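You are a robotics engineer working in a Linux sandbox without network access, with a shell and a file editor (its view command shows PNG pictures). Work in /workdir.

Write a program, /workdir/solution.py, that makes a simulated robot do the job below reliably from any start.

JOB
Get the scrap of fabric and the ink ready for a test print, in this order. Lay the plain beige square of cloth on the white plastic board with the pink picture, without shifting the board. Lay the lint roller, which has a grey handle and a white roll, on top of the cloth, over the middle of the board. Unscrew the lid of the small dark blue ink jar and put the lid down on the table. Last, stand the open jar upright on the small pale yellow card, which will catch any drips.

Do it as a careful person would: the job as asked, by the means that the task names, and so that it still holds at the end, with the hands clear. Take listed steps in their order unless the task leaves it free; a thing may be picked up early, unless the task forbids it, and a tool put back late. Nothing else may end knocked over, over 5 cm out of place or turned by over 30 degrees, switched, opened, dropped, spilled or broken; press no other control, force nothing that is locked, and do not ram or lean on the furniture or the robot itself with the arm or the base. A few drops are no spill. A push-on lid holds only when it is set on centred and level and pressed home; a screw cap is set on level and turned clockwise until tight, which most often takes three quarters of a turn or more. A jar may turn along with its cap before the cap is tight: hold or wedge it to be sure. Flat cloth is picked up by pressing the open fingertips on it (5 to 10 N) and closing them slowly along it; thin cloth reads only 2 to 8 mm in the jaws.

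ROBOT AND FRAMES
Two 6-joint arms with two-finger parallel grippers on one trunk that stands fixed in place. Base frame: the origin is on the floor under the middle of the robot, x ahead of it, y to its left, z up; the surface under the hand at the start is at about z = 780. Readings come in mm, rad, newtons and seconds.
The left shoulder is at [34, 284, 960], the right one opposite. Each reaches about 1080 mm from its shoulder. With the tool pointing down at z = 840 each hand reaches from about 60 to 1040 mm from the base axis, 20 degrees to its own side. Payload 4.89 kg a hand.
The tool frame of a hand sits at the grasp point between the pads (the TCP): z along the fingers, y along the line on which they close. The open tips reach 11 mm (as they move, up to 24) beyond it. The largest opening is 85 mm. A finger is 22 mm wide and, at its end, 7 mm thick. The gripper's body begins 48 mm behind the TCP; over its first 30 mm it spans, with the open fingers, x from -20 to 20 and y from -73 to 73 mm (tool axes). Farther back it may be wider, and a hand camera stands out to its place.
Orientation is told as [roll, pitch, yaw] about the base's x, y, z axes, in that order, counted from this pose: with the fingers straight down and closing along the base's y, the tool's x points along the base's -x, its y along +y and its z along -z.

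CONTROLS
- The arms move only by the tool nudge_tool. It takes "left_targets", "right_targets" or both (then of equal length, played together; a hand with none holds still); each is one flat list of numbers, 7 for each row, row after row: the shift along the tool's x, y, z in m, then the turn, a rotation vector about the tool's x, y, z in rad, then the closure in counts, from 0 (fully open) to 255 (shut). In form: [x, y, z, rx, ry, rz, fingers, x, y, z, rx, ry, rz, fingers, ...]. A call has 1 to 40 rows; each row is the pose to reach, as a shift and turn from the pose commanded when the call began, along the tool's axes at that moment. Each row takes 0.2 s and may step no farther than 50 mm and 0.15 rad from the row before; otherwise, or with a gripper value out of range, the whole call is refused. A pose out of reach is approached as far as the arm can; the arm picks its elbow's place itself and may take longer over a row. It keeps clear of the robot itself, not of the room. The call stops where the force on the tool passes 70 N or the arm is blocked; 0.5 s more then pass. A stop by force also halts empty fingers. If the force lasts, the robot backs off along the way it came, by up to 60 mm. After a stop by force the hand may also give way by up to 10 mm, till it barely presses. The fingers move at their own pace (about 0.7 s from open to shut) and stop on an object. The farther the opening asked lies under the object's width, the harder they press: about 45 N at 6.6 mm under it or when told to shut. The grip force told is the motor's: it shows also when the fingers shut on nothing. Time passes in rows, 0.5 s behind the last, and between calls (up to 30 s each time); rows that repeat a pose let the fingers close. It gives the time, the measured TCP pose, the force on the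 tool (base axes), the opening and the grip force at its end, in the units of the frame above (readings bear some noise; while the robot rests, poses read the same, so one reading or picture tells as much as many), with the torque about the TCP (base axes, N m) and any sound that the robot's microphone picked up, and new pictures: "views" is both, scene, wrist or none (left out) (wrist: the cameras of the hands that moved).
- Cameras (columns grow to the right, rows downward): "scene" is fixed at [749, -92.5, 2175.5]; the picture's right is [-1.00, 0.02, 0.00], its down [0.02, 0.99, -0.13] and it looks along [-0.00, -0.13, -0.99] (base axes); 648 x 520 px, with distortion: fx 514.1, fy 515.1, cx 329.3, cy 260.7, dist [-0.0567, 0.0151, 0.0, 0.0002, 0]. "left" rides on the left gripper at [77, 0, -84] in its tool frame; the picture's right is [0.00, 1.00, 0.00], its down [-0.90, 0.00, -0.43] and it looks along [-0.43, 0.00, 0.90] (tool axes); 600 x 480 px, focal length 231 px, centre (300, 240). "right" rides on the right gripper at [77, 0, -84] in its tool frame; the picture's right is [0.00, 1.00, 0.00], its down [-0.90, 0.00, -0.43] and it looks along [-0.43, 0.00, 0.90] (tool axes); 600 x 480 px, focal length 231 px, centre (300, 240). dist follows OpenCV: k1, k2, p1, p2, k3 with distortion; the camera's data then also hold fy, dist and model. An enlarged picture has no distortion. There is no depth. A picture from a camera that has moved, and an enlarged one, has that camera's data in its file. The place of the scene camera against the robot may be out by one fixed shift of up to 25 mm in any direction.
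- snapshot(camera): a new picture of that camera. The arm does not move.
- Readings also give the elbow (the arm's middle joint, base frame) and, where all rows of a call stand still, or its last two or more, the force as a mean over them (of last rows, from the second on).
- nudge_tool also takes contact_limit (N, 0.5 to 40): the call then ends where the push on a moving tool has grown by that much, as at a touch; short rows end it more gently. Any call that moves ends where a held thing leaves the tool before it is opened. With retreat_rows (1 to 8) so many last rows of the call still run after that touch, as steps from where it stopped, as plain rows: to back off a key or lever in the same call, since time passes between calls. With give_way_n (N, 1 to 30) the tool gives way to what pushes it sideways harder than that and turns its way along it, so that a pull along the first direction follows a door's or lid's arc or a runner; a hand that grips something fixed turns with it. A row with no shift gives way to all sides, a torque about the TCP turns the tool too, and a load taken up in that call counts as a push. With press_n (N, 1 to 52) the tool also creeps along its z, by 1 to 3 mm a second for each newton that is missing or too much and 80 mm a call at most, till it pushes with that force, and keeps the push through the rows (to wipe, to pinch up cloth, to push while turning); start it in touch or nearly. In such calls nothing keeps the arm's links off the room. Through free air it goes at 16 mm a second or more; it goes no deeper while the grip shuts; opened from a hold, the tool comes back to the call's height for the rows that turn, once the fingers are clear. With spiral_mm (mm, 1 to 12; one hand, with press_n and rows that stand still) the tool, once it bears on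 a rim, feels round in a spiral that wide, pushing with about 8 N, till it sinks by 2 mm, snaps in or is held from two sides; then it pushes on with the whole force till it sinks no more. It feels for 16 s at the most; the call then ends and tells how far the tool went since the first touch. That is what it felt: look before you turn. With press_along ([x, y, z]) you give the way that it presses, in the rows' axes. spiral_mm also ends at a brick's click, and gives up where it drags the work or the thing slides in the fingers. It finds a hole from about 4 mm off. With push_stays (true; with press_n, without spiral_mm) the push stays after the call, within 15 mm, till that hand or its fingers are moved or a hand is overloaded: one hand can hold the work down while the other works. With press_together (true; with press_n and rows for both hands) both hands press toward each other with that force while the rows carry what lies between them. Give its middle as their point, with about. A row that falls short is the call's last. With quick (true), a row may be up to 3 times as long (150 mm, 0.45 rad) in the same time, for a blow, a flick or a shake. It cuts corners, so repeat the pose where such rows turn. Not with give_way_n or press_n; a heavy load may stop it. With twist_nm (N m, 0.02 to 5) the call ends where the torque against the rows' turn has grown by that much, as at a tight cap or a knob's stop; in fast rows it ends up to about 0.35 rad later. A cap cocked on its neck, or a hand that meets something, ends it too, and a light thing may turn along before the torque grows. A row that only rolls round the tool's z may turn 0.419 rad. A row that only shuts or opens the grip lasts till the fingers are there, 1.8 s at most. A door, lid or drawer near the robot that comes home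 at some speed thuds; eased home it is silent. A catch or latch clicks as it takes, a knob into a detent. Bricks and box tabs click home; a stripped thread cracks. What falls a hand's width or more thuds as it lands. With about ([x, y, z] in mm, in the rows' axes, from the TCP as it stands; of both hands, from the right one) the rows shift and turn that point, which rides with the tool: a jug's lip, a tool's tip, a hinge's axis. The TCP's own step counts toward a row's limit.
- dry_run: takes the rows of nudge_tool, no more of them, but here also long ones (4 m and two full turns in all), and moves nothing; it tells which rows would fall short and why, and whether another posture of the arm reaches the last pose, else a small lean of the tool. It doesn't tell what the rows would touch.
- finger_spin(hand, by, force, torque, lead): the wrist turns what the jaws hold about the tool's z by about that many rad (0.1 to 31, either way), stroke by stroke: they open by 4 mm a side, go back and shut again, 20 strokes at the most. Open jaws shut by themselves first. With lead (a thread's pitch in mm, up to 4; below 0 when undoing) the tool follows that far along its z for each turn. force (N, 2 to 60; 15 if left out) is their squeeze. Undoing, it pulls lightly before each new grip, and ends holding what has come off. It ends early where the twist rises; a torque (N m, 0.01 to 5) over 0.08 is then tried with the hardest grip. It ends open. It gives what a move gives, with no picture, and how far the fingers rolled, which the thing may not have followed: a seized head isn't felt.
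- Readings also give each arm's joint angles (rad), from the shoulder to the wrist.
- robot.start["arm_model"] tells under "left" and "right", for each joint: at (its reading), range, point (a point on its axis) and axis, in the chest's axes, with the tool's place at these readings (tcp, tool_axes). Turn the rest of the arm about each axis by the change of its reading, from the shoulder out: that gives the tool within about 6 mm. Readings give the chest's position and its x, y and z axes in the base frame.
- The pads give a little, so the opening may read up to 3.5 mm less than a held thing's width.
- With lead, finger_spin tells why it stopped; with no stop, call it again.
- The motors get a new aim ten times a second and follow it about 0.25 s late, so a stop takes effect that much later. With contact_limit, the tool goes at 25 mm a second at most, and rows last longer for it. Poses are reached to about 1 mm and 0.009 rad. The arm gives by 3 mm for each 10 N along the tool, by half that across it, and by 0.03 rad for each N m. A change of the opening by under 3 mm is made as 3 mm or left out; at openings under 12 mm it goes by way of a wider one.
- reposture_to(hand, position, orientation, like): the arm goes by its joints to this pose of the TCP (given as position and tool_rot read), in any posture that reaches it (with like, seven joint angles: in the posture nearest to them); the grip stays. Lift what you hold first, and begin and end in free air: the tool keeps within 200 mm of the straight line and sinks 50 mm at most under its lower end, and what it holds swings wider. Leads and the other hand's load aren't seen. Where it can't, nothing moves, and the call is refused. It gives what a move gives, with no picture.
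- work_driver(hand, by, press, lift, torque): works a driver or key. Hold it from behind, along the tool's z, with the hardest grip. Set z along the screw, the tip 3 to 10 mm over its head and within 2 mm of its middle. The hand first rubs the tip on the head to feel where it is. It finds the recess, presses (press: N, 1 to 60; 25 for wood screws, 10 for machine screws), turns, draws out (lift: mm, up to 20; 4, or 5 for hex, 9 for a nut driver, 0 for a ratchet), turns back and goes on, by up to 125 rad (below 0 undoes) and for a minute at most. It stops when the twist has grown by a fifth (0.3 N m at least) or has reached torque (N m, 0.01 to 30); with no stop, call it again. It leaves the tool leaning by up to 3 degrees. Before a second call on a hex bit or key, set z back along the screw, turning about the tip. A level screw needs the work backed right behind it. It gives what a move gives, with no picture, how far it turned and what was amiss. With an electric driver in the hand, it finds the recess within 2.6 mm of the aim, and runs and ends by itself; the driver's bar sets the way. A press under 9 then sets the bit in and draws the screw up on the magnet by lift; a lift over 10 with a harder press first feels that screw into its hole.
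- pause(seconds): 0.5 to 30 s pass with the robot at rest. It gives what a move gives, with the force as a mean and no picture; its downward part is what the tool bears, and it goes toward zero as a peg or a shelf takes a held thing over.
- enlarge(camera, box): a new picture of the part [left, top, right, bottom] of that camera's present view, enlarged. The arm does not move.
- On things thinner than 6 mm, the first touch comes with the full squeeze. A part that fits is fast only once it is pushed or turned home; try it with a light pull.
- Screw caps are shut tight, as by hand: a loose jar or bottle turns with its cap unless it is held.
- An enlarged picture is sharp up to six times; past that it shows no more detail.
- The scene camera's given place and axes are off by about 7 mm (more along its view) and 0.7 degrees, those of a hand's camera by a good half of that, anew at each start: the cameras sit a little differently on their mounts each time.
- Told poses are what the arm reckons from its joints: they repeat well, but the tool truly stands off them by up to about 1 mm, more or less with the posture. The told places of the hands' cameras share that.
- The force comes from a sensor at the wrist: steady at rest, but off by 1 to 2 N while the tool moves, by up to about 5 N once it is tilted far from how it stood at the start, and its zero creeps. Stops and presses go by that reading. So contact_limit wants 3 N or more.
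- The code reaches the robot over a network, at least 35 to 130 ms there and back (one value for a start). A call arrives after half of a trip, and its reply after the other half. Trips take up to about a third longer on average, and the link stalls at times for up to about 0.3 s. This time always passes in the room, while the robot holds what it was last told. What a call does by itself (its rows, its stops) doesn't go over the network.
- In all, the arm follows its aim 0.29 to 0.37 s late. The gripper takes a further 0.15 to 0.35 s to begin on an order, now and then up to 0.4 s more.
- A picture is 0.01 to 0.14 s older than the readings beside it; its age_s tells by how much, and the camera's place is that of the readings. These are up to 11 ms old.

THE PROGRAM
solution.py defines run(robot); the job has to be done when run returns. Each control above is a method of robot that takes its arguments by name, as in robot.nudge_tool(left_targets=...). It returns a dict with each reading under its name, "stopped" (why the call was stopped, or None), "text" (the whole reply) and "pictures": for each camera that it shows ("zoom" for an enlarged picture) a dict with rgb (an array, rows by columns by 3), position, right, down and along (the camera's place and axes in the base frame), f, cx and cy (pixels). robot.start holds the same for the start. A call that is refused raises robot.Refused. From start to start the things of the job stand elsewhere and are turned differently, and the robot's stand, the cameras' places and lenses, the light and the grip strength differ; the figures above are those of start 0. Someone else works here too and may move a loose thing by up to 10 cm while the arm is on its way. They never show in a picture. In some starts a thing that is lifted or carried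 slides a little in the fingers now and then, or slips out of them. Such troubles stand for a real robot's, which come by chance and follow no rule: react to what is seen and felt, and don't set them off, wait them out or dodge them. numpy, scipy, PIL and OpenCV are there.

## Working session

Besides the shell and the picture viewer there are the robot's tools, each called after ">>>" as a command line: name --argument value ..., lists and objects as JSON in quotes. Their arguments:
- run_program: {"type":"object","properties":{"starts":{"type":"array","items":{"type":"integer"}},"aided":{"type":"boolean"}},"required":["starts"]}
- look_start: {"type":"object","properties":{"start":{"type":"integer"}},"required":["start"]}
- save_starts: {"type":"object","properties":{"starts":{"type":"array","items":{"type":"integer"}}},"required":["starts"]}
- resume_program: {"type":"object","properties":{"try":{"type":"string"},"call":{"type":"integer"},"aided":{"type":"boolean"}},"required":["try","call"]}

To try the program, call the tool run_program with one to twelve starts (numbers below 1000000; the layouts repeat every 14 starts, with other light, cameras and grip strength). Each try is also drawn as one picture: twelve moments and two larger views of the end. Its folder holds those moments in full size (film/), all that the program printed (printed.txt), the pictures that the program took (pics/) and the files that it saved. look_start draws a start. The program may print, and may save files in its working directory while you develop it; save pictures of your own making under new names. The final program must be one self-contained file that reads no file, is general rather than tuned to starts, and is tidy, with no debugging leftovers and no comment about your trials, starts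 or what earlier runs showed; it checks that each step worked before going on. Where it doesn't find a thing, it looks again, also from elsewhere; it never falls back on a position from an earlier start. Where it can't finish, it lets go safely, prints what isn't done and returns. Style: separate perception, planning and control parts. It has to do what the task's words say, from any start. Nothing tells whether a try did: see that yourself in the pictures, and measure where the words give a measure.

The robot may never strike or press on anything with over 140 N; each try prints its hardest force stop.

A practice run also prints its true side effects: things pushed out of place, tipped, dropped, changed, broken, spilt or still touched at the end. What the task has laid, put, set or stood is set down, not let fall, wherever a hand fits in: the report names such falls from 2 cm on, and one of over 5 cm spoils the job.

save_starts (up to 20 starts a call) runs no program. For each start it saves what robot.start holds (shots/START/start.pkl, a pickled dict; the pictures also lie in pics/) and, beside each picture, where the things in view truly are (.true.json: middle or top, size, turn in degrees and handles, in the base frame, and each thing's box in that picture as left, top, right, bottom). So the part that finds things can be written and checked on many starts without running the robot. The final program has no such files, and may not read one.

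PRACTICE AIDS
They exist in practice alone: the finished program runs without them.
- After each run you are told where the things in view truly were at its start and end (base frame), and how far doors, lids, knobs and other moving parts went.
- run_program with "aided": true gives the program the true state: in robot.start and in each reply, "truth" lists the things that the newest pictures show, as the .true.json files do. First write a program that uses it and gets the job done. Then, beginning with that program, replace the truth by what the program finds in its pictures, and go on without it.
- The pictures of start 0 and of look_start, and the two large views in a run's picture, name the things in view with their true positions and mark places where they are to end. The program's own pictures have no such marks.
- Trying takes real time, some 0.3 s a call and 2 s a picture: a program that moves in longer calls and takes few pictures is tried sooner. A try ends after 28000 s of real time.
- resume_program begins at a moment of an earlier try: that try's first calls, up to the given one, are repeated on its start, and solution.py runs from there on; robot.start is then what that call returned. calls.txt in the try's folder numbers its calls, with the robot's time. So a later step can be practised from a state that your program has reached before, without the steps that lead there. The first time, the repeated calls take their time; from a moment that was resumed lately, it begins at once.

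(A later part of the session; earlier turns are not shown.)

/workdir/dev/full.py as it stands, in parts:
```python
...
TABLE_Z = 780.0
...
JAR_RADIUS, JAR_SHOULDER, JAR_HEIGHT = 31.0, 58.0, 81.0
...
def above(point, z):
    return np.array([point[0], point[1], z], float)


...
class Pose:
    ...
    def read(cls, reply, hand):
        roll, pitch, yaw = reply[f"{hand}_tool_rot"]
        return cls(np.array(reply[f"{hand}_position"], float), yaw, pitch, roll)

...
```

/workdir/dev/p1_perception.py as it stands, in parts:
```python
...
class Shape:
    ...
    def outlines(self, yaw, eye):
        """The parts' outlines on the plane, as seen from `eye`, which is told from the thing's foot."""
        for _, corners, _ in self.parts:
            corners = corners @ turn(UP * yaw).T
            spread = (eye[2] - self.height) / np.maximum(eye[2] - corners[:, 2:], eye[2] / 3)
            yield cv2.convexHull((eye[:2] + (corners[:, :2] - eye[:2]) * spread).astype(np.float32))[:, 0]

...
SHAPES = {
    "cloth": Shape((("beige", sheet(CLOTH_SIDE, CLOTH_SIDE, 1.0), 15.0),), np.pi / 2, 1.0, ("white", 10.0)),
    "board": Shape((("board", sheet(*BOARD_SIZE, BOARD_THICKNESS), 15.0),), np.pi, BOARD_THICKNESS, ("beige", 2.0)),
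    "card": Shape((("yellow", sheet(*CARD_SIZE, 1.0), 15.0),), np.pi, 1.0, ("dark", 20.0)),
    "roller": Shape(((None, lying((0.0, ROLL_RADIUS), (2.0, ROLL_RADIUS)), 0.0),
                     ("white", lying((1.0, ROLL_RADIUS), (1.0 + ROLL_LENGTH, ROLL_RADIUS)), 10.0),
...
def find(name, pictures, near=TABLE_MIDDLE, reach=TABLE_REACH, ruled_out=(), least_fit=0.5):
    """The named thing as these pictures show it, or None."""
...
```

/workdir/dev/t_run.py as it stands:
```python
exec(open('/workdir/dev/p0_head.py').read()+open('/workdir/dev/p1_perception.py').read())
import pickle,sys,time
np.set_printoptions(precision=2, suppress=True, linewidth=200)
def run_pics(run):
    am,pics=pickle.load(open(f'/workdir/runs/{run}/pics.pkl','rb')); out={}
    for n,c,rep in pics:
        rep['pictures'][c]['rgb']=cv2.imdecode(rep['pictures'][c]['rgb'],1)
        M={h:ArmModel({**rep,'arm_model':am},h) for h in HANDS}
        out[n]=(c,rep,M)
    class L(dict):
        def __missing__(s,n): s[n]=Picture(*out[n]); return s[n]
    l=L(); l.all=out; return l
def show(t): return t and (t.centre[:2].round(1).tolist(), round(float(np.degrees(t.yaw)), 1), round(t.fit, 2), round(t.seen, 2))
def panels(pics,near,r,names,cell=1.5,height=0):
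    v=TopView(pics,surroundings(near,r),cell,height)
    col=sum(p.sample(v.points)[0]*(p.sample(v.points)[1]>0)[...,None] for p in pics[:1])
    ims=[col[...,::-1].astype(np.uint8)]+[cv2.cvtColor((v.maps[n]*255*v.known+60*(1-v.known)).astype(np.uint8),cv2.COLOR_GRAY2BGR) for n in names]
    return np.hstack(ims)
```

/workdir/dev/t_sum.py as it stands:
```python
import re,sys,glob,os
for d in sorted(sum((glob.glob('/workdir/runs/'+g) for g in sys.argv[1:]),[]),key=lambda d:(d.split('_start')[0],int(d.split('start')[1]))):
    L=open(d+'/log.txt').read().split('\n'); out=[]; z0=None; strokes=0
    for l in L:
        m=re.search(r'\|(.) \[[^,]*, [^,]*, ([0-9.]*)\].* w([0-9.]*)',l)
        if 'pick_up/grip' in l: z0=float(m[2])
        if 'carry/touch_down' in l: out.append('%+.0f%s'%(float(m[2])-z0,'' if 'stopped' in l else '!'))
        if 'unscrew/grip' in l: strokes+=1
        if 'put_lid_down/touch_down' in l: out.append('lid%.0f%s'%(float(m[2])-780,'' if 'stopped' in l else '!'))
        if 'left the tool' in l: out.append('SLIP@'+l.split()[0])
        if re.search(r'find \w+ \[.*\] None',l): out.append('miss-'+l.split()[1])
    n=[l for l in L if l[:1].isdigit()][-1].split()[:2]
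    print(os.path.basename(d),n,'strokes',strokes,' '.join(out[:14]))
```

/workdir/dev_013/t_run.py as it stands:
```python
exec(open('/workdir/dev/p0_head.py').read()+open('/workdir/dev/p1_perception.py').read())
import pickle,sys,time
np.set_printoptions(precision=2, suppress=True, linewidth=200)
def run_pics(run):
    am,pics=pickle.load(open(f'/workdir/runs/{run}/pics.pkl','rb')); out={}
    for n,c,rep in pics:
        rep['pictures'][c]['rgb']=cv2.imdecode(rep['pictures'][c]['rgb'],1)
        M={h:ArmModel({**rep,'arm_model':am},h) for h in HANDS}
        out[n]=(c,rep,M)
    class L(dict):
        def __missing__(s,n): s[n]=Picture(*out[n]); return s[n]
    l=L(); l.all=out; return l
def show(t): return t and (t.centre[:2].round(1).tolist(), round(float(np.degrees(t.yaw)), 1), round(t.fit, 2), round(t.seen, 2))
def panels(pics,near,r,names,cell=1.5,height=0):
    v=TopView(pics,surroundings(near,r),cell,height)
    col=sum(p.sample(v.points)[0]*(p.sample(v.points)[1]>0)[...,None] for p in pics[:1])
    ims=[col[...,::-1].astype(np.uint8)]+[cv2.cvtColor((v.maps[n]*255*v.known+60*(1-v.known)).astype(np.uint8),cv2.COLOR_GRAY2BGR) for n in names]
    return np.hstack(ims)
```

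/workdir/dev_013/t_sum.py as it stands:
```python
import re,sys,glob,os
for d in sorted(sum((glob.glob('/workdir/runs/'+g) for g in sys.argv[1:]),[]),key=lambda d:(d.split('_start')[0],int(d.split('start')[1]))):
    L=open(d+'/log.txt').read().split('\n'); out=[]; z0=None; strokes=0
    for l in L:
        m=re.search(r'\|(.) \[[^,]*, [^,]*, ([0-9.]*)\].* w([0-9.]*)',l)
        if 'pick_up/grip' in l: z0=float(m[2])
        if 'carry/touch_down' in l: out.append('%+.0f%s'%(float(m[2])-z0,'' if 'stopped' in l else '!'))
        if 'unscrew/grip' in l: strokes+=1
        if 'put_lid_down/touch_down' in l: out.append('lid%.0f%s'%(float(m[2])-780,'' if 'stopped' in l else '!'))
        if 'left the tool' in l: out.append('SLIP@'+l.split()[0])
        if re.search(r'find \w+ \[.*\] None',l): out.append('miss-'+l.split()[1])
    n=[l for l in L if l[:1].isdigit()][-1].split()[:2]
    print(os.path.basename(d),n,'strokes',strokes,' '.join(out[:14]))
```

>>> run_program --starts '[14,15,16,18,19,20,21,22,23,24,25,26]' --aided true

```text
start 14: the program ran to its end; ended at 295 s after 130 calls; force stops 0; side effects: none; picture: runs/014_start14/film.png
truly, at the start (base frame, mm): calico square middle [551.0, 159.0, 781.0], its own corners [[396.0, 318.0, 781.0], [394.0, 15.0, 781.0], [697.0, 6.0, 781.0], [699.0, 309.0, 781.0]], 100% lying open; plastic board middle [565.0, -284.0, 781.0], turned -77.0 degrees; lint roller middle [997.0, -229.0, 806.0], turned -167.0 degrees; ink jar middle [794.0, 4.0, 819.0], turned -90.0 degrees; side table top [854.0, -211.0, 780.0], turned -90.0 degrees; swatch card middle [835.0, 167.0, 781.0], turned 149.0 degrees; ink jar lid middle [794.0, 4.0, 854.0], turned -90.0 degrees
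truly, at the end (base frame, mm): calico square middle [581.0, -284.0, 782.0], its own corners [[393.0, -168.0, 782.0], [465.0, -462.0, 782.0], [760.0, -391.0, 782.0], [681.0, -104.0, 782.0]], 100% lying open; plastic board middle [565.0, -284.0, 781.0], turned -77.0 degrees; lint roller middle [580.0, -294.0, 807.0], turned -167.0 degrees; ink jar middle [842.0, 170.0, 820.0], turned -105.0 degrees; side table top [854.0, -211.0, 780.0], turned -90.0 degrees; swatch card middle [835.0, 167.0, 781.0], turned 149.0 degrees; stained rag middle [686.0, -697.0, 788.0], its own corners [[508.0, -638.0, 781.0], [603.0, -858.0, 781.0], [863.0, -740.0, 781.0], [757.0, -529.0, 782.0]], 71% lying open
The job is done.

start 15: the program ran to its end; ended at 375 s after 168 calls; force stops 0; side effects: none; picture: runs/014_start15/film.png
truly, at the start (base frame, mm): calico square middle [501.0, 159.0, 781.0], its own corners [[345.0, 318.0, 781.0], [344.0, 15.0, 781.0], [647.0, 7.0, 781.0], [649.0, 309.0, 781.0]], 100% lying open; plastic board middle [569.0, -303.0, 781.0], turned 8.0 degrees; lint roller middle [814.0, -227.0, 806.0], turned 106.0 degrees; ink jar middle [717.0, -31.0, 819.0], turned -90.0 degrees; side table top [804.0, -211.0, 780.0], turned -90.0 degrees; swatch card middle [816.0, 129.0, 781.0], turned -81.0 degrees; ink jar lid middle [717.0, -31.0, 854.0], turned -90.0 degrees; mixing cup middle [873.0, 280.0, 828.0], turned -90.0 degrees
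truly, at the end (base frame, mm): calico square middle [581.0, -303.0, 782.0], its own corners [[404.0, -170.0, 782.0], [448.0, -469.0, 782.0], [746.0, -427.0, 782.0], [704.0, -133.0, 782.0]], 100% lying open; plastic board middle [569.0, -303.0, 781.0], turned 8.0 degrees; lint roller middle [579.0, -315.0, 807.0], turned 101.0 degrees; ink jar middle [823.0, 128.0, 820.0], turned -101.0 degrees; side table top [804.0, -211.0, 780.0], turned -90.0 degrees; swatch card middle [816.0, 129.0, 781.0], turned -81.0 degrees; stained rag middle [636.0, -697.0, 788.0], its own corners [[459.0, -638.0, 781.0], [554.0, -858.0, 781.0], [813.0, -740.0, 781.0], [707.0, -529.0, 782.0]], 71% lying open
Setback (stand the jar on the card): the jar was not found
Setback (unscrew the lid and put it down): the jar was not found
The job is done.

start 16: the program ran to its end; ended at 296 s after 130 calls; force stops 0; side effects: none; picture: runs/014_start16/film.png
truly, at the start (base frame, mm): calico square middle [451.0, 159.0, 781.0], its own corners [[296.0, 318.0, 781.0], [294.0, 15.0, 781.0], [597.0, 7.0, 781.0], [599.0, 309.0, 781.0]], 100% lying open; plastic board middle [464.0, -223.0, 781.0], turned -170.0 degrees; lint roller middle [929.0, -205.0, 806.0], turned -58.0 degrees; ink jar middle [694.0, 0.0, 819.0], turned -90.0 degrees; side table top [754.0, -211.0, 780.0], turned -90.0 degrees; swatch card middle [695.0, 333.0, 781.0], turned 110.0 degrees; ink jar lid middle [694.0, 0.0, 854.0], turned -90.0 degrees; mixing cup middle [850.0, 311.0, 828.0], turned -90.0 degrees
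truly, at the end (base frame, mm): calico square middle [471.0, -226.0, 783.0], its own corners [[294.0, -96.0, 782.0], [343.0, -394.0, 782.0], [634.0, -350.0, 782.0], [586.0, -55.0, 782.0]], 100% lying open; plastic board middle [464.0, -223.0, 781.0], turned -170.0 degrees; lint roller middle [453.0, -211.0, 808.0], turned -58.0 degrees; ink jar middle [694.0, 330.0, 820.0], turned -104.0 degrees; side table top [754.0, -211.0, 780.0], turned -90.0 degrees; swatch card middle [695.0, 333.0, 781.0], turned 110.0 degrees; stained rag middle [586.0, -697.0, 788.0], its own corners [[408.0, -638.0, 781.0], [503.0, -858.0, 781.0], [763.0, -740.0, 781.0], [657.0, -529.0, 782.0]], 71% lying open
The job is done.

start 18: the program ran to its end; ended at 291 s after 131 calls; force stops 0; side effects: none; picture: runs/014_start18/film.png
truly, at the start (base frame, mm): calico square middle [501.0, 209.0, 781.0], its own corners [[346.0, 368.0, 781.0], [344.0, 65.0, 781.0], [647.0, 57.0, 781.0], [649.0, 359.0, 781.0]], 100% lying open; plastic board middle [559.0, -300.0, 781.0], turned -94.0 degrees; lint roller middle [949.0, -235.0, 806.0], turned 169.0 degrees; ink jar middle [744.0, 34.0, 819.0], turned -90.0 degrees; side table top [804.0, -161.0, 780.0], turned -90.0 degrees; swatch card middle [798.0, 212.0, 781.0], turned -7.0 degrees; ink jar lid middle [744.0, 34.0, 854.0], turned -90.0 degrees
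truly, at the end (base frame, mm): calico square middle [573.0, -311.0, 783.0], its own corners [[421.0, -151.0, 782.0], [417.0, -453.0, 781.0], [719.0, -459.0, 782.0], [706.0, -163.0, 785.0]], 100% lying open; plastic board middle [559.0, -300.0, 781.0], turned -94.0 degrees; lint roller middle [573.0, -307.0, 808.0], turned 169.0 degrees; ink jar middle [804.0, 219.0, 820.0], turned -104.0 degrees; side table top [804.0, -161.0, 780.0], turned -90.0 degrees; swatch card middle [798.0, 212.0, 781.0], turned -7.0 degrees; stained rag middle [636.0, -647.0, 788.0], its own corners [[458.0, -588.0, 781.0], [553.0, -808.0, 781.0], [813.0, -690.0, 781.0], [707.0, -479.0, 782.0]], 71% lying open
The job is done.

start 19: the program ran to its end; ended at 311 s after 133 calls; force stops 0; side effects: none; picture: runs/014_start19/film.png
truly, at the start (base frame, mm): calico square middle [551.0, 209.0, 781.0], its own corners [[396.0, 368.0, 781.0], [394.0, 65.0, 781.0], [697.0, 56.0, 781.0], [699.0, 359.0, 781.0]], 100% lying open; plastic board middle [634.0, -143.0, 781.0], turned -90.0 degrees; lint roller middle [975.0, -207.0, 806.0], turned 26.0 degrees; ink jar middle [794.0, 67.0, 819.0], turned -90.0 degrees; side table top [854.0, -161.0, 780.0], turned -90.0 degrees; swatch card middle [792.0, 289.0, 781.0], turned -166.0 degrees; ink jar lid middle [794.0, 67.0, 854.0], turned -90.0 degrees
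truly, at the end (base frame, mm): calico square middle [641.0, -146.0, 783.0], its own corners [[482.0, 8.0, 782.0], [491.0, -294.0, 782.0], [779.0, -288.0, 791.0], [786.0, 4.0, 782.0]], 100% lying open; plastic board middle [634.0, -143.0, 781.0], turned -90.0 degrees; lint roller middle [624.0, -144.0, 808.0], turned 26.0 degrees; ink jar middle [796.0, 286.0, 820.0], turned -102.0 degrees; side table top [854.0, -161.0, 780.0], turned -90.0 degrees; swatch card middle [792.0, 289.0, 781.0], turned -166.0 degrees; stained rag middle [686.0, -647.0, 788.0], its own corners [[508.0, -588.0, 781.0], [603.0, -808.0, 781.0], [863.0, -690.0, 781.0], [757.0, -479.0, 782.0]], 71% lying open
The job is done.

start 20: the program ran to its end; ended at 349 s after 160 calls; force stops 0; side effects: none; picture: runs/014_start20/film.png
truly, at the start (base frame, mm): calico square middle [551.0, 159.0, 781.0], its own corners [[396.0, 318.0, 781.0], [394.0, 15.0, 781.0], [697.0, 6.0, 781.0], [699.0, 309.0, 781.0]], 100% lying open; plastic board middle [560.0, -225.0, 781.0], turned 75.0 degrees; lint roller middle [950.0, -216.0, 806.0], turned -128.0 degrees; ink jar middle [794.0, 24.0, 819.0], turned -90.0 degrees; side table top [854.0, -211.0, 780.0], turned -90.0 degrees; swatch card middle [787.0, 291.0, 781.0], turned -90.0 degrees; ink jar lid middle [794.0, 24.0, 854.0], turned -90.0 degrees; mixing cup middle [950.0, 335.0, 828.0], turned -90.0 degrees
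truly, at the end (base frame, mm): calico square middle [569.0, -232.0, 783.0], its own corners [[458.0, -41.0, 782.0], [384.0, -334.0, 782.0], [665.0, -408.0, 790.0], [745.0, -126.0, 782.0]], 100% lying open; plastic board middle [560.0, -225.0, 781.0], turned 75.0 degrees; lint roller middle [574.0, -211.0, 807.0], turned -128.0 degrees; ink jar middle [792.0, 290.0, 820.0], turned -105.0 degrees; side table top [854.0, -211.0, 780.0], turned -90.0 degrees; swatch card middle [787.0, 291.0, 781.0], turned -90.0 degrees; stained rag middle [686.0, -697.0, 788.0], its own corners [[508.0, -638.0, 781.0], [603.0, -858.0, 781.0], [863.0, -740.0, 781.0], [757.0, -529.0, 782.0]], 71% lying open
Setback (unscrew the lid and put it down): stopped in row 4 (right hand): the force on the tool changed by as much as was asked; the commanded pose now lies on the row's line, as far along as the tool got
Setback (stand the jar on the card): stopped in row 3 (left hand): the force on the tool changed by as much as was asked; the commanded pose now lies on the row's line, as far along as the tool got
The job is done.

start 21: the program ran to its end; ended at 344 s after 155 calls; force stops 0; side effects: board was pushed out of place; picture: runs/014_start21/film.png
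truly, at the start (base frame, mm): calico square middle [501.0, 159.0, 781.0], its own corners [[346.0, 318.0, 781.0], [344.0, 15.0, 781.0], [647.0, 7.0, 781.0], [649.0, 309.0, 781.0]], 100% lying open; plastic board middle [605.0, -266.0, 781.0], turned 73.0 degrees; lint roller middle [1031.0, -284.0, 806.0], turned 175.0 degrees; ink jar middle [744.0, 22.0, 819.0], turned -90.0 degrees; side table top [804.0, -211.0, 780.0], turned -90.0 degrees; swatch card middle [749.0, 320.0, 781.0], turned 57.0 degrees; mixing cup middle [900.0, 333.0, 828.0], turned -90.0 degrees; ink jar lid middle [744.0, 22.0, 854.0], turned -90.0 degrees
truly, at the end (base frame, mm): calico square middle [402.0, -254.0, 783.0], its own corners [[290.0, -65.0, 780.0], [218.0, -359.0, 782.0], [512.0, -430.0, 782.0], [576.0, -147.0, 782.0]], 100% lying open; plastic board middle [391.0, -252.0, 781.0], turned 77.0 degrees; lint roller middle [411.0, -249.0, 808.0], turned 176.0 degrees; ink jar middle [752.0, 319.0, 820.0], turned -101.0 degrees; side table top [804.0, -211.0, 780.0], turned -90.0 degrees; swatch card middle [749.0, 320.0, 781.0], turned 57.0 degrees; stained rag middle [636.0, -697.0, 788.0], its own corners [[458.0, -638.0, 781.0], [553.0, -858.0, 781.0], [813.0, -740.0, 781.0], [707.0, -529.0, 782.0]], 71% lying open
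Setback (lay the roller on the cloth): stopped in row 22 (right hand): the held thing left the tool; the commanded pose is now the measured one
The job is done.

start 22: the program ran to its end; ended at 294 s after 133 calls; force stops 0; side effects: none; picture: runs/014_start22/film.png
truly, at the start (base frame, mm): calico square middle [451.0, 159.0, 781.0], its own corners [[296.0, 318.0, 781.0], [294.0, 15.0, 781.0], [597.0, 7.0, 781.0], [599.0, 309.0, 781.0]], 100% lying open; plastic board middle [471.0, -210.0, 781.0], turned -2.0 degrees; lint roller middle [829.0, -173.0, 806.0], turned -15.0 degrees; ink jar middle [694.0, -5.0, 819.0], turned -90.0 degrees; side table top [754.0, -211.0, 780.0], turned -90.0 degrees; swatch card middle [714.0, 209.0, 781.0], turned 172.0 degrees; ink jar lid middle [694.0, -5.0, 854.0], turned -90.0 degrees; mixing cup middle [850.0, 306.0, 828.0], turned -90.0 degrees
truly, at the end (base frame, mm): calico square middle [482.0, -220.0, 783.0], its own corners [[336.0, -56.0, 782.0], [323.0, -358.0, 782.0], [620.0, -374.0, 782.0], [630.0, -77.0, 781.0]], 100% lying open; plastic board middle [471.0, -210.0, 781.0], turned -2.0 degrees; lint roller middle [459.0, -207.0, 807.0], turned -14.0 degrees; ink jar middle [715.0, 209.0, 820.0], turned -101.0 degrees; side table top [754.0, -211.0, 780.0], turned -90.0 degrees; swatch card middle [714.0, 209.0, 781.0], turned 172.0 degrees; stained rag middle [586.0, -697.0, 788.0], its own corners [[408.0, -638.0, 781.0], [503.0, -858.0, 781.0], [763.0, -740.0, 781.0], [657.0, -529.0, 782.0]], 71% lying open
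The job is done.

start 23: the program ran to its end; ended at 300 s after 131 calls; force stops 0; side effects: none; picture: runs/014_start23/film.png
truly, at the start (base frame, mm): calico square middle [551.0, 159.0, 781.0], its own corners [[396.0, 318.0, 781.0], [394.0, 15.0, 781.0], [697.0, 6.0, 781.0], [699.0, 309.0, 781.0]], 100% lying open; plastic board middle [531.0, -236.0, 781.0], turned -87.0 degrees; lint roller middle [914.0, -292.0, 806.0], turned -5.0 degrees; ink jar middle [794.0, -7.0, 819.0], turned -90.0 degrees; side table top [854.0, -211.0, 780.0], turned -90.0 degrees; swatch card middle [799.0, 212.0, 781.0], turned -11.0 degrees; ink jar lid middle [794.0, -7.0, 854.0], turned -90.0 degrees; mixing cup middle [950.0, 304.0, 828.0], turned -90.0 degrees
truly, at the end (base frame, mm): calico square middle [545.0, -240.0, 782.0], its own corners [[385.0, -89.0, 782.0], [397.0, -391.0, 782.0], [697.0, -382.0, 782.0], [684.0, -86.0, 782.0]], 100% lying open; plastic board middle [531.0, -236.0, 781.0], turned -87.0 degrees; lint roller middle [517.0, -246.0, 808.0], turned -5.0 degrees; ink jar middle [802.0, 215.0, 820.0], turned -99.0 degrees; side table top [854.0, -211.0, 780.0], turned -90.0 degrees; swatch card middle [799.0, 212.0, 781.0], turned -11.0 degrees; stained rag middle [686.0, -697.0, 788.0], its own corners [[508.0, -638.0, 781.0], [603.0, -858.0, 781.0], [863.0, -740.0, 781.0], [757.0, -529.0, 782.0]], 71% lying open
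The job is done.

start 24: the program ran to its end; ended at 302 s after 131 calls; force stops 0; side effects: none; picture: runs/014_start24/film.png
truly, at the start (base frame, mm): calico square middle [501.0, 209.0, 781.0], its own corners [[346.0, 368.0, 781.0], [344.0, 65.0, 781.0], [647.0, 57.0, 781.0], [649.0, 359.0, 781.0]], 100% lying open; plastic board middle [527.0, -254.0, 781.0], turned 83.0 degrees; lint roller middle [925.0, -209.0, 806.0], turned -153.0 degrees; ink jar middle [722.0, 19.0, 819.0], turned -90.0 degrees; side table top [804.0, -161.0, 780.0], turned -90.0 degrees; swatch card middle [797.0, 174.0, 781.0], turned 15.0 degrees; mixing cup middle [877.0, 330.0, 828.0], turned -90.0 degrees; ink jar lid middle [722.0, 19.0, 854.0], turned -90.0 degrees
truly, at the end (base frame, mm): calico square middle [538.0, -259.0, 782.0], its own corners [[400.0, -87.0, 782.0], [369.0, -388.0, 782.0], [670.0, -422.0, 782.0], [694.0, -125.0, 783.0]], 100% lying open; plastic board middle [527.0, -254.0, 781.0], turned 83.0 degrees; lint roller middle [542.0, -244.0, 807.0], turned -154.0 degrees; ink jar middle [801.0, 178.0, 820.0], turned -105.0 degrees; side table top [804.0, -161.0, 780.0], turned -90.0 degrees; swatch card middle [797.0, 174.0, 781.0], turned 15.0 degrees; stained rag middle [636.0, -647.0, 788.0], its own corners [[458.0, -588.0, 781.0], [553.0, -808.0, 781.0], [813.0, -690.0, 781.0], [707.0, -479.0, 782.0]], 71% lying open
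The job is done.

start 25: the program ran to its end; ended at 337 s after 154 calls; force stops 0; side effects: none; picture: runs/014_start25/film.png
truly, at the start (base frame, mm): calico square middle [451.0, 209.0, 781.0], its own corners [[296.0, 368.0, 781.0], [294.0, 65.0, 781.0], [597.0, 57.0, 781.0], [599.0, 359.0, 781.0]], 100% lying open; plastic board middle [512.0, -191.0, 781.0], turned -90.0 degrees; lint roller middle [857.0, -169.0, 806.0], turned -16.0 degrees; ink jar middle [672.0, 19.0, 819.0], turned -90.0 degrees; side table top [754.0, -161.0, 780.0], turned -90.0 degrees; swatch card middle [738.0, 181.0, 781.0], turned -121.0 degrees; ink jar lid middle [672.0, 19.0, 854.0], turned -90.0 degrees; mixing cup middle [828.0, 330.0, 828.0], turned -90.0 degrees; stained rag middle [586.0, -647.0, 788.0], its own corners [[408.0, -588.0, 781.0], [503.0, -808.0, 781.0], [763.0, -690.0, 781.0], [657.0, -479.0, 782.0]], 71% lying open; ink pad middle [900.0, 130.0, 786.0], turned -90.0 degrees; rubber stamp middle [878.0, -30.0, 816.0], turned -90.0 degrees
truly, at the end (base frame, mm): calico square middle [532.0, -187.0, 782.0], its own corners [[378.0, -29.0, 781.0], [377.0, -331.0, 782.0], [678.0, -336.0, 782.0], [681.0, -41.0, 782.0]], 100% lying open; plastic board middle [512.0, -191.0, 781.0], turned -90.0 degrees; lint roller middle [494.0, -187.0, 808.0], turned -14.0 degrees; ink jar middle [742.0, 175.0, 820.0], turned -98.0 degrees; side table top [754.0, -161.0, 780.0], turned -90.0 degrees; swatch card middle [738.0, 181.0, 781.0], turned -121.0 degrees; stained rag middle [586.0, -647.0, 788.0], its own corners [[408.0, -588.0, 781.0], [503.0, -808.0, 781.0], [763.0, -690.0, 781.0], [657.0, -479.0, 782.0]], 71% lying open
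Setback (stand the jar on the card): the jar was not found
The job is done.

start 26: the program ran to its end; ended at 430 s after 193 calls; force stops 0; side effects: none; picture: runs/014_start26/film.png
truly, at the start (base frame, mm): calico square middle [501.0, 209.0, 781.0], its own corners [[345.0, 368.0, 781.0], [344.0, 65.0, 781.0], [647.0, 57.0, 781.0], [649.0, 359.0, 781.0]], 100% lying open; plastic board middle [556.0, -256.0, 781.0], turned 62.0 degrees; lint roller middle [1028.0, -162.0, 806.0], turned -7.0 degrees; ink jar middle [744.0, 55.0, 819.0], turned -90.0 degrees; side table top [804.0, -161.0, 780.0], turned -90.0 degrees; swatch card middle [767.0, 198.0, 781.0], turned 21.0 degrees; ink jar lid middle [744.0, 55.0, 854.0], turned -90.0 degrees; mixing cup middle [900.0, 366.0, 828.0], turned -90.0 degrees
truly, at the end (base frame, mm): calico square middle [557.0, -250.0, 782.0], its own corners [[346.0, -316.0, 782.0], [615.0, -455.0, 782.0], [757.0, -188.0, 782.0], [492.0, -53.0, 782.0]], 100% lying open; plastic board middle [556.0, -256.0, 781.0], turned 62.0 degrees; lint roller middle [536.0, -255.0, 808.0], turned -8.0 degrees; ink jar middle [771.0, 192.0, 820.0], turned -102.0 degrees; side table top [804.0, -161.0, 780.0], turned -90.0 degrees; swatch card middle [767.0, 198.0, 781.0], turned 21.0 degrees; stained rag middle [636.0, -647.0, 788.0], its own corners [[459.0, -588.0, 781.0], [554.0, -808.0, 781.0], [813.0, -690.0, 781.0], [707.0, -479.0, 782.0]], 71% lying open
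Setback (lay the roller on the cloth): the fingers touched something on their way in
Setback (stand the jar on the card): the jar was not found
Setback (unscrew the lid and put it down): the jar was not found
The job is done.
```

```bash
cd /workdir/dev; python3 t_sum.py '014_*'; cat > lg.sh <<'E'
#!/bin/bash
# lg.sh run from to
awk -v a=$2 -v b=$3 '/^[0-9]/{n=$1} n>=a && n<=b' /workdir/runs/$1/log.txt | grep -v " snap " | sed -E 's/_run_code\///; s/\{.*\}//; s/\[.stopped in row ([0-9]+)[^:]*: (.{24}).*/STOP\1 \2/; s/, /,/g' | cut -c1-${4:-210}
E
chmod +x lg.sh; ./lg.sh 014_start21 30 62
```

```text
014_start14 ['130', 't=295.2'] strokes 5 +1 +1 lid21 +1
014_start15 ['168', 't=375.1'] strokes 5 +2 +0 lid21 +1 miss-jar miss-jar miss-jar miss-jar miss-jar miss-jar miss-jar miss-jar miss-jar miss-jar
014_start16 ['130', 't=296.1'] strokes 5 +2 +0 lid20 +2
014_start18 ['131', 't=290.7'] strokes 5 +0 +0 lid21 +1
014_start19 ['133', 't=311.1'] strokes 5 -1 +0 lid21 +1
014_start20 ['160', 't=348.9'] strokes 5 +2 -0 lid21 +1
014_start21 ['155', 't=343.8'] strokes 5 SLIP@39 miss-board +2 -0 lid22 +2
014_start22 ['133', 't=293.6'] strokes 5 +1 +0 lid21 +1
014_start23 ['131', 't=299.5'] strokes 5 +2 -0 lid21 +1
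014_start24 ['131', 't=301.9'] strokes 5 +1 -0 lid22 +2
014_start25 ['154', 't=336.5'] strokes 5 +2 +0 lid21 +2 miss-jar miss-jar miss-jar miss-jar miss-jar miss-jar miss-jar miss-jar miss-jar
014_start26 ['193', 't=430.3'] strokes 5 +2 -0 lid21 +1 miss-jar miss-jar miss-jar miss-jar miss-jar miss-jar miss-jar miss-jar miss-jar miss-jar
      find board ['right'] ([605.8,-266.2],-17.4,0.88,0.3) ('TRUE',[605.0,-266.0,781.0],73.0,0,None)
31 t=75.4 _close_look/look_at/travel  |r [970.7,-285.1,1015.1] rpy[0,-20,9] F[1.1,-0.1,0.0] w84.8 g0.0 
      find roller ['right'] ([1035.6,-286.6],175.0,0.85,1.0) ('TRUE',[1031.0,-284.0,806.0],175.0,0,None)
33 t=78.2 lay_roller/pick_up/travel  |r [962.5,-279.7,907.1] rpy[0,-10,-5] F[0.1,-0.3,0.0] w84.8 g0.0 
      find roller ['right'] ([1034.0,-288.3],174.2,0.82,1.0) ('TRUE',[1031.0,-284.0,806.0],175.0,0,None)
35 t=80.3 work_through/lay_roller/pick_up  |r [967.3,-282.9,877.1] rpy[0,-10,-5] F[0.8,-0.8,0.0] w84.8 g0.1 
36 t=83.8 lay_roller/pick_up/reach_in  |r [978.9,-283.6,808.3] rpy[0,-10,-5] F[0.7,-0.8,0.2] w84.8 g0.0 
37 t=86.1 pick_up/grip/set_jaws  |r [978.9,-283.6,808.4] rpy[0,-10,-5] F[0.6,-1.0,0.4] w51.1 g49.8 
38 t=87.9 work_through/lay_roller/carry  |r [978.4,-283.5,844.0] rpy[0,-10,-5] F[0.4,-0.8,-1.5] w51.1 g49.5 
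39 t=93.0 work_through/lay_roller/carry  |r [562.0,-261.3,846.0] rpy[0,-10,-5] F[0.2,-0.9,0.2] w0.0 g30.0 STOP22 the held thing left the 
40 t=93.9 work_through/let_go/set_jaws  |r [562.2,-261.3,846.1] rpy[0,-10,-5] F[0.5,-1.0,-0.2] w0.0 g39.9 
41 t=95.4 work_through/let_go/withdraw  |r [544.2,-259.6,944.3] rpy[0,-10,-5] F[0.1,-0.4,-0.7] w0.0 g40.6 
42 t=98.8 _close_look/look_at/travel  |r [633.0,-259.2,1162.7] rpy[0,0,16] F[-0.2,-0.3,-0.2] w84.8 g0.2 
      find board ['right'] None ('TRUE',[390.0,-252.0,781.0],77.0,0,None)
44 t=102.7 overview/park/travel  |r [399.4,-679.5,1019.6] rpy[0,0,0] F[-0.1,0.0,-0.4] w84.8 g0.1 
      find board ['scene'] ([361.2,-238.8],-12.6,0.85,0.24) ('TRUE',[390.0,-252.0,781.0],77.0,0,None)
46 t=106.8 _close_look/look_at/travel  |r [386.0,-224.0,1163.4] rpy[0,0,31] F[-0.2,-0.5,0.0] w84.8 g0.2 
      find board ['right'] ([390.3,-251.7],-13.4,0.76,0.3) ('TRUE',[390.0,-252.0,781.0],77.0,0,None)
48 t=110.7 _close_look/look_at/travel  |r [659.1,-254.3,1014.4] rpy[1,0,15] F[-0.1,-0.3,0.3] w84.8 g0.0 
      find roller ['right'] ([716.2,-271.8],176.6,0.84,1.0) ('TRUE',[716.0,-271.0,806.0],176.0,0,None)
50 t=114.0 _close_look/look_at/travel  |r [758.6,-262.0,1014.5] rpy[0,0,13] F[-0.2,-0.5,0.0] w84.8 g0.1 
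      find roller ['right'] ([714.4,-271.3],176.6,0.76,1.0) ('TRUE',[716.0,-271.0,806.0],176.0,0,None)
52 t=116.7 lay_roller/pick_up/travel  |r [742.8,-273.7,908.4] rpy[0,0,-3] F[-0.3,-0.1,-0.6] w61.9 g0.1 
      find roller ['right'] ([708.8,-273.2],175.0,0.54,0.99) ('TRUE',[716.0,-271.0,806.0],176.0,0,None)
54 t=119.9 work_through/lay_roller/pick_up  |r [736.7,-275.3,878.8] rpy[0,0,-3] F[0.2,0.3,-0.1] w61.9 g0.1 
55 t=123.4 lay_roller/pick_up/reach_in  |r [736.7,-274.1,807.6] rpy[0,0,-4] F[0.2,-0.7,0.3] w61.9 g0.0 
56 t=125.2 pick_up/grip/set_jaws  |r [736.8,-274.1,807.8] rpy[0,0,-4] F[0.3,-0.9,0.4] w24.8 g50.0 
57 t=126.9 work_through/lay_roller/carry  |r [736.3,-274.2,843.2] rpy[0,0,-4] F[0.3,-0.2,-1.8] w24.8 g50.0 
58 t=131.0 work_through/lay_roller/carry  |r [430.2,-255.0,847.5] rpy[0,0,-3] F[0.1,-0.5,-1.1] w24.4 g49.9 
59 t=132.1 work_through/lay_roller/carry  |r [430.4,-254.1,829.6] rpy[0,0,-3] F[0.4,-0.6,-1.5] w24.4 g49.7 
60 t=134.8 lay_roller/carry/touch_down  |r [430.2,-254.1,809.4] rpy[0,0,-3] F[0.0,-0.3,-1.1] w24.4 g50.1 STOP11 the force on the tool ch
61 t=136.9 carry/release/set_jaws  |r [430.4,-254.1,809.6] rpy[0,0,-3] F[-0.1,0.1,0.0] w48.8 g0.1 
62 t=138.4 carry/release/withdraw  |r [429.8,-254.2,909.8] rpy[0,0,-3] F[0.3,-0.1,-0.3] w48.8 g0.0 
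```

View /workdir/runs/014_start21/film.png

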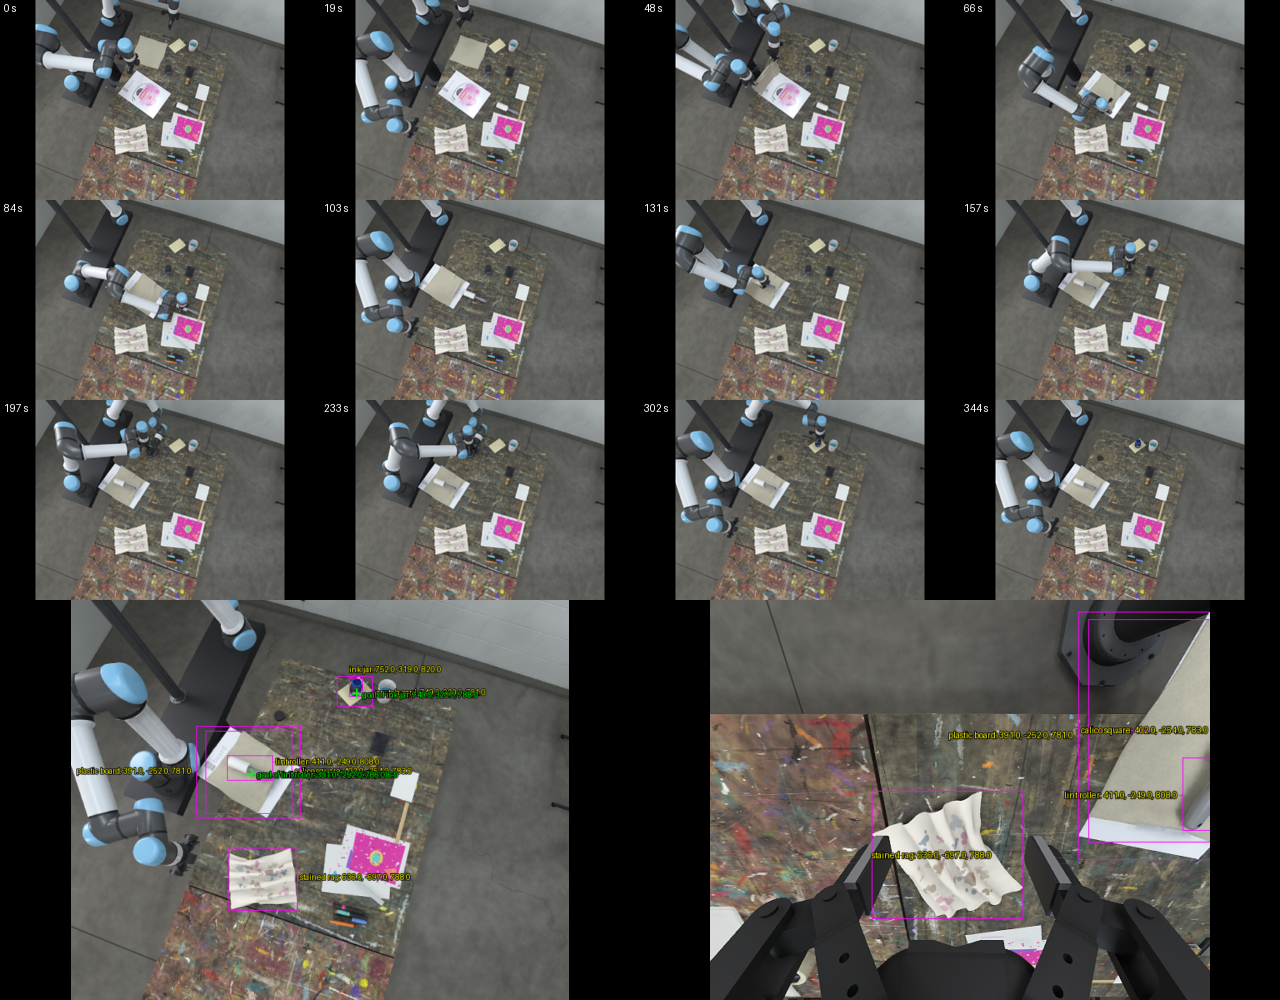

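```bash
cd /workdir/dev; grep -n "move_upright/carry\|carry/touch_down\|let_go\|pick_up/grip" ../runs/014_start20/log.txt | sed -E 's/^[0-9]+://; s/\{.*\}//; s/\[.stopped in row ([0-9]+)[^:]*: (.{24}).*/STOP\1/; s/, /,/g' | cut -c1-170 | tail -n +4; grep "find jar" ../runs/014_start20/log.txt | cut -c1-130; ./lg.sh 014_start26 32 44 170; for s in 15 25 26; do grep -B1 "find jar.*None (" ../runs/014_start$s/log.txt | head -2 | cut -c1-150; done
```

```text
57 t=131.6 take_lid_off/move_upright/carry  |r [793.4,23.6,848.7] rpy[0,0,0] F[0.0,-0.1,-2.9] w61.5 g54.5 
58 t=134.0 take_lid_off/move_upright/carry  |r [763.3,38.5,854.0] rpy[0,0,-1] F[-1.1,0.4,8.5] w54.0 g51.2 STOP4
59 t=134.8 work_through/let_go/set_jaws  |r [763.6,38.4,854.6] rpy[0,0,-2] F[-0.9,1.0,9.3] w53.5 g48.2 
60 t=136.0 work_through/let_go/touch_down  |r [763.6,38.6,856.8] rpy[0,0,-2] F[-0.2,0.2,4.4] w52.5 g40.4 STOP3
61 t=138.0 let_go/release/set_jaws  |r [763.5,38.7,856.9] rpy[0,0,-2] F[0.1,0.2,-0.1] w76.5 g0.0 
62 t=139.5 let_go/release/withdraw  |r [764.2,37.5,954.5] rpy[0,0,-2] F[0.2,-0.1,-0.4] w76.5 g0.2 
71 t=156.2 pick_up/grip/set_jaws  |r [767.8,37.9,829.4] rpy[0,0,0] F[0.1,0.4,0.7] w61.5 g55.4 
72 t=157.6 take_lid_off/move_upright/carry  |r [767.6,37.7,846.6] rpy[0,0,0] F[0.4,0.1,-2.2] w61.5 g55.3 
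73 t=166.4 take_lid_off/move_upright/carry  |r [584.9,125.8,848.6] rpy[0,0,-10] F[0.2,-0.1,-1.9] w61.5 g55.1 
74 t=169.1 move_upright/carry/touch_down  |r [585.1,125.8,829.1] rpy[0,0,-10] F[-0.1,0.1,-1.4] w61.5 g55.3 STOP11
122 t=275.6 pick_up/grip/set_jaws  |l [588.7,126.1,830.1] rpy[0,0,0] F[0.7,0.1,0.1] w60.8 g55.1 
123 t=277.8 stand_jar_on_card/move_upright/carry  |l [588.1,126.0,852.2] rpy[0,0,0] F[-1.6,1.4,7.1] w54.0 g53.4 STOP3
124 t=278.7 work_through/let_go/set_jaws  |l [588.1,126.0,852.4] rpy[0,0,0] F[-1.6,1.3,7.0] w53.5 g51.1 
125 t=279.8 work_through/let_go/touch_down  |l [588.9,126.1,855.3] rpy[0,0,0] F[-2.0,1.2,6.8] w51.5 g40.4 STOP3
126 t=281.9 let_go/release/set_jaws  |l [589.4,125.8,855.2] rpy[0,0,0] F[-0.1,-0.1,-0.1] w76.0 g0.1 
127 t=283.4 let_go/release/withdraw  |l [587.8,125.7,951.8] rpy[0,0,0] F[-0.2,0.4,-0.2] w76.0 g0.1 
136 t=300.0 pick_up/grip/set_jaws  |l [587.5,126.9,830.0] rpy[0,0,0] F[-0.4,0.3,0.0] w59.5 g54.9 
137 t=301.4 stand_jar_on_card/move_upright/carry  |l [587.5,126.7,847.7] rpy[0,0,0] F[-0.3,0.5,-2.6] w59.5 g55.5 
138 t=312.8 stand_jar_on_card/move_upright/carry  |l [795.4,289.4,848.7] rpy[0,0,0] F[-0.7,0.0,-2.3] w59.5 g55.1 
139 t=315.4 move_upright/carry/touch_down  |l [795.2,289.8,831.2] rpy[0,0,0] F[0.0,0.5,-2.1] w59.5 g55.1 STOP10
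      find jar ['scene'] ([806.8, 12.8], 0.0, 0.77, 1.0) ('TRUE', [794.0, 24.0, 819.0], -90.0, 0, None)
      find jar ['right'] ([789.7, 19.0], 0.0, 0.84, 1.0) ('TRUE', [794.0, 24.0, 819.0], -90.0, 0, None)
      find jar ['right'] ([793.8, 23.1], 0.0, 0.8, 1.0) ('TRUE', [794.0, 24.0, 819.0], -90.0, 0, None)
      find jar ['right'] ([764.3, 34.8], 0.0, 0.85, 1.0) ('TRUE', [768.0, 39.0, 819.0], -90.0, 0, None)
      find jar ['right'] ([767.3, 38.4], 0.0, 0.8, 1.0) ('TRUE', [768.0, 39.0, 819.0], -90.0, 0, None)
      find jar ['right'] ([585.3, 121.0], 0.0, 0.78, 0.48) ('TRUE', [585.0, 126.0, 819.0], -100.0, 0, None)
      find jar ['left'] ([588.1, 123.6], 0.0, 0.72, 1.0) ('TRUE', [585.0, 126.0, 819.0], -100.0, 0, None)
      find jar ['left'] ([589.2, 124.0], 0.0, 0.7, 1.0) ('TRUE', [585.0, 126.0, 819.0], -100.0, 0, None)
      find jar ['left'] ([588.0, 126.1], 0.0, 0.73, 1.0) ('TRUE', [585.0, 126.0, 819.0], -100.0, 0, None)
      find jar ['left'] ([588.7, 124.0], 0.0, 0.7, 1.0) ('TRUE', [584.0, 126.0, 819.0], -105.0, 0, None)
      find jar ['left'] ([587.3, 126.7], 0.0, 0.72, 1.0) ('TRUE', [584.0, 126.0, 819.0], -105.0, 0, None)
      find jar ['left'] ([795.7, 288.9], 0.0, 0.56, 1.0) ('TRUE', [792.0, 290.0, 820.0], -105.0, 0, None)
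      find jar ['left'] ([795.1, 288.9], 0.0, 0.56, 1.0) ('TRUE', [792.0, 290.0, 820.0], -105.0, 0, None)
      find jar ['left'] ([795.0, 288.9], 0.0, 0.56, 1.0) ('TRUE', [792.0, 290.0, 820.0], -105.0, 0, None)
      find roller ['right'] ([1033.4,-166.1],-8.2,0.85,1.0) ('TRUE',[1028.0,-162.0,806.0],-7.0,0,None)
33 t=80.6 lay_roller/pick_up/travel  |r [971.0,-157.1,903.4] rpy[0,-20,-8] F[-0.2,0.1,-0.1] w62.4 g0.1 
      find roller ['right'] ([1022.3,-161.6],-7.4,0.86,1.0) ('TRUE',[985.0,-144.0,806.0],-8.0,0,None)
35 t=82.8 work_through/lay_roller/pick_up  |r [969.6,-154.3,874.3] rpy[0,-20,-8] F[-0.1,-0.2,0.2] w62.4 g0.1 
36 t=85.0 lay_roller/pick_up/reach_in  |r [979.1,-155.0,849.5] rpy[0,-20,-8] F[0.0,0.7,1.2] w62.4 g0.4 STOP7 the force on the tool ch
37 t=86.5 work_through/let_go/withdraw  |r [945.1,-151.3,942.2] rpy[0,-20,-8] F[-0.8,-0.2,-0.8] w62.4 g0.0 
38 t=90.4 _close_look/look_at/travel  |r [583.6,-251.8,1165.6] rpy[0,0,18] F[-0.1,0.4,0.5] w85.1 g0.0 
      find board ['right'] ([555.0,-261.0],-27.6,0.95,0.26) ('TRUE',[556.0,-256.0,781.0],62.0,0,None)
40 t=94.4 _close_look/look_at/travel  |r [944.5,-180.9,1003.8] rpy[0,-30,15] F[-2.0,-0.4,0.0] w85.1 g0.2 
      find roller ['right'] ([955.7,-135.4],-7.6,0.85,0.99) ('TRUE',[952.0,-131.0,806.0],-8.0,0,None)
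42 t=97.6 _close_look/look_at/travel  |r [919.0,-147.4,1014.6] rpy[0,-20,17] F[-1.3,-0.2,-0.6] w85.1 g0.2 
      find roller ['right'] ([954.8,-136.4],-7.6,0.85,1.0) ('TRUE',[952.0,-131.0,806.0],-8.0,0,None)
44 t=102.1 lay_roller/pick_up/travel  |r [909.0,-130.3,907.4] rpy[0,-10,-7] F[0.3,0.0,-0.2] w62.4 g0.1 
116 snap left look_at/take/picture
      find jar ['left'] None ('TRUE', [823.0, 128.0, 820.0], -101.0, 0, None)
116 snap left look_at/take/picture
      find jar ['left'] None ('TRUE', [742.0, 175.0, 820.0], -98.0, 0, None)
127 snap left look_at/take/picture
      find jar ['left'] None ('TRUE', [771.0, 192.0, 820.0], -102.0, 0, None)
```

```bash
cd /workdir/dev; cat > x.py <<'E'
exec(open('t_run.py').read())
rows=[]
for run,n,near in (('014_start15',116,(823,128)),('014_start25',116,(742,175)),('014_start26',127,(771,192))):
    P=run_pics(run); p=P[n]
    near=np.array([*near,0.])
    im=panels([p],near,75,['dark','ink','grey'],0.5,JAR_HEIGHT/2)
    im=np.ascontiguousarray(im)
    for o in SHAPES['jar'].outlines(0,p.position-above(near,TABLE_Z)): cv2.polylines(im,[((o+75)*2).astype(np.int32)],True,(0,0,255),1)
    rows.append(im)
    print(p.table_colour,show(find('jar',[p],near,100.,least_fit=0)))
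cv2.imwrite('/tmp/a.png',np.vstack(rows))
E
python3 x.py
```

```text
[125.25 122.5  108.92] ([822.3, 124.6], 0.0, 0.42, 1.0)
[100.14  98.11  84.2 ] ([738.3, 168.6], 0.0, 0.49, 1.0)
[106.16 101.49  89.96] ([771.6, 184.6], 0.0, 0.45, 1.0)
```

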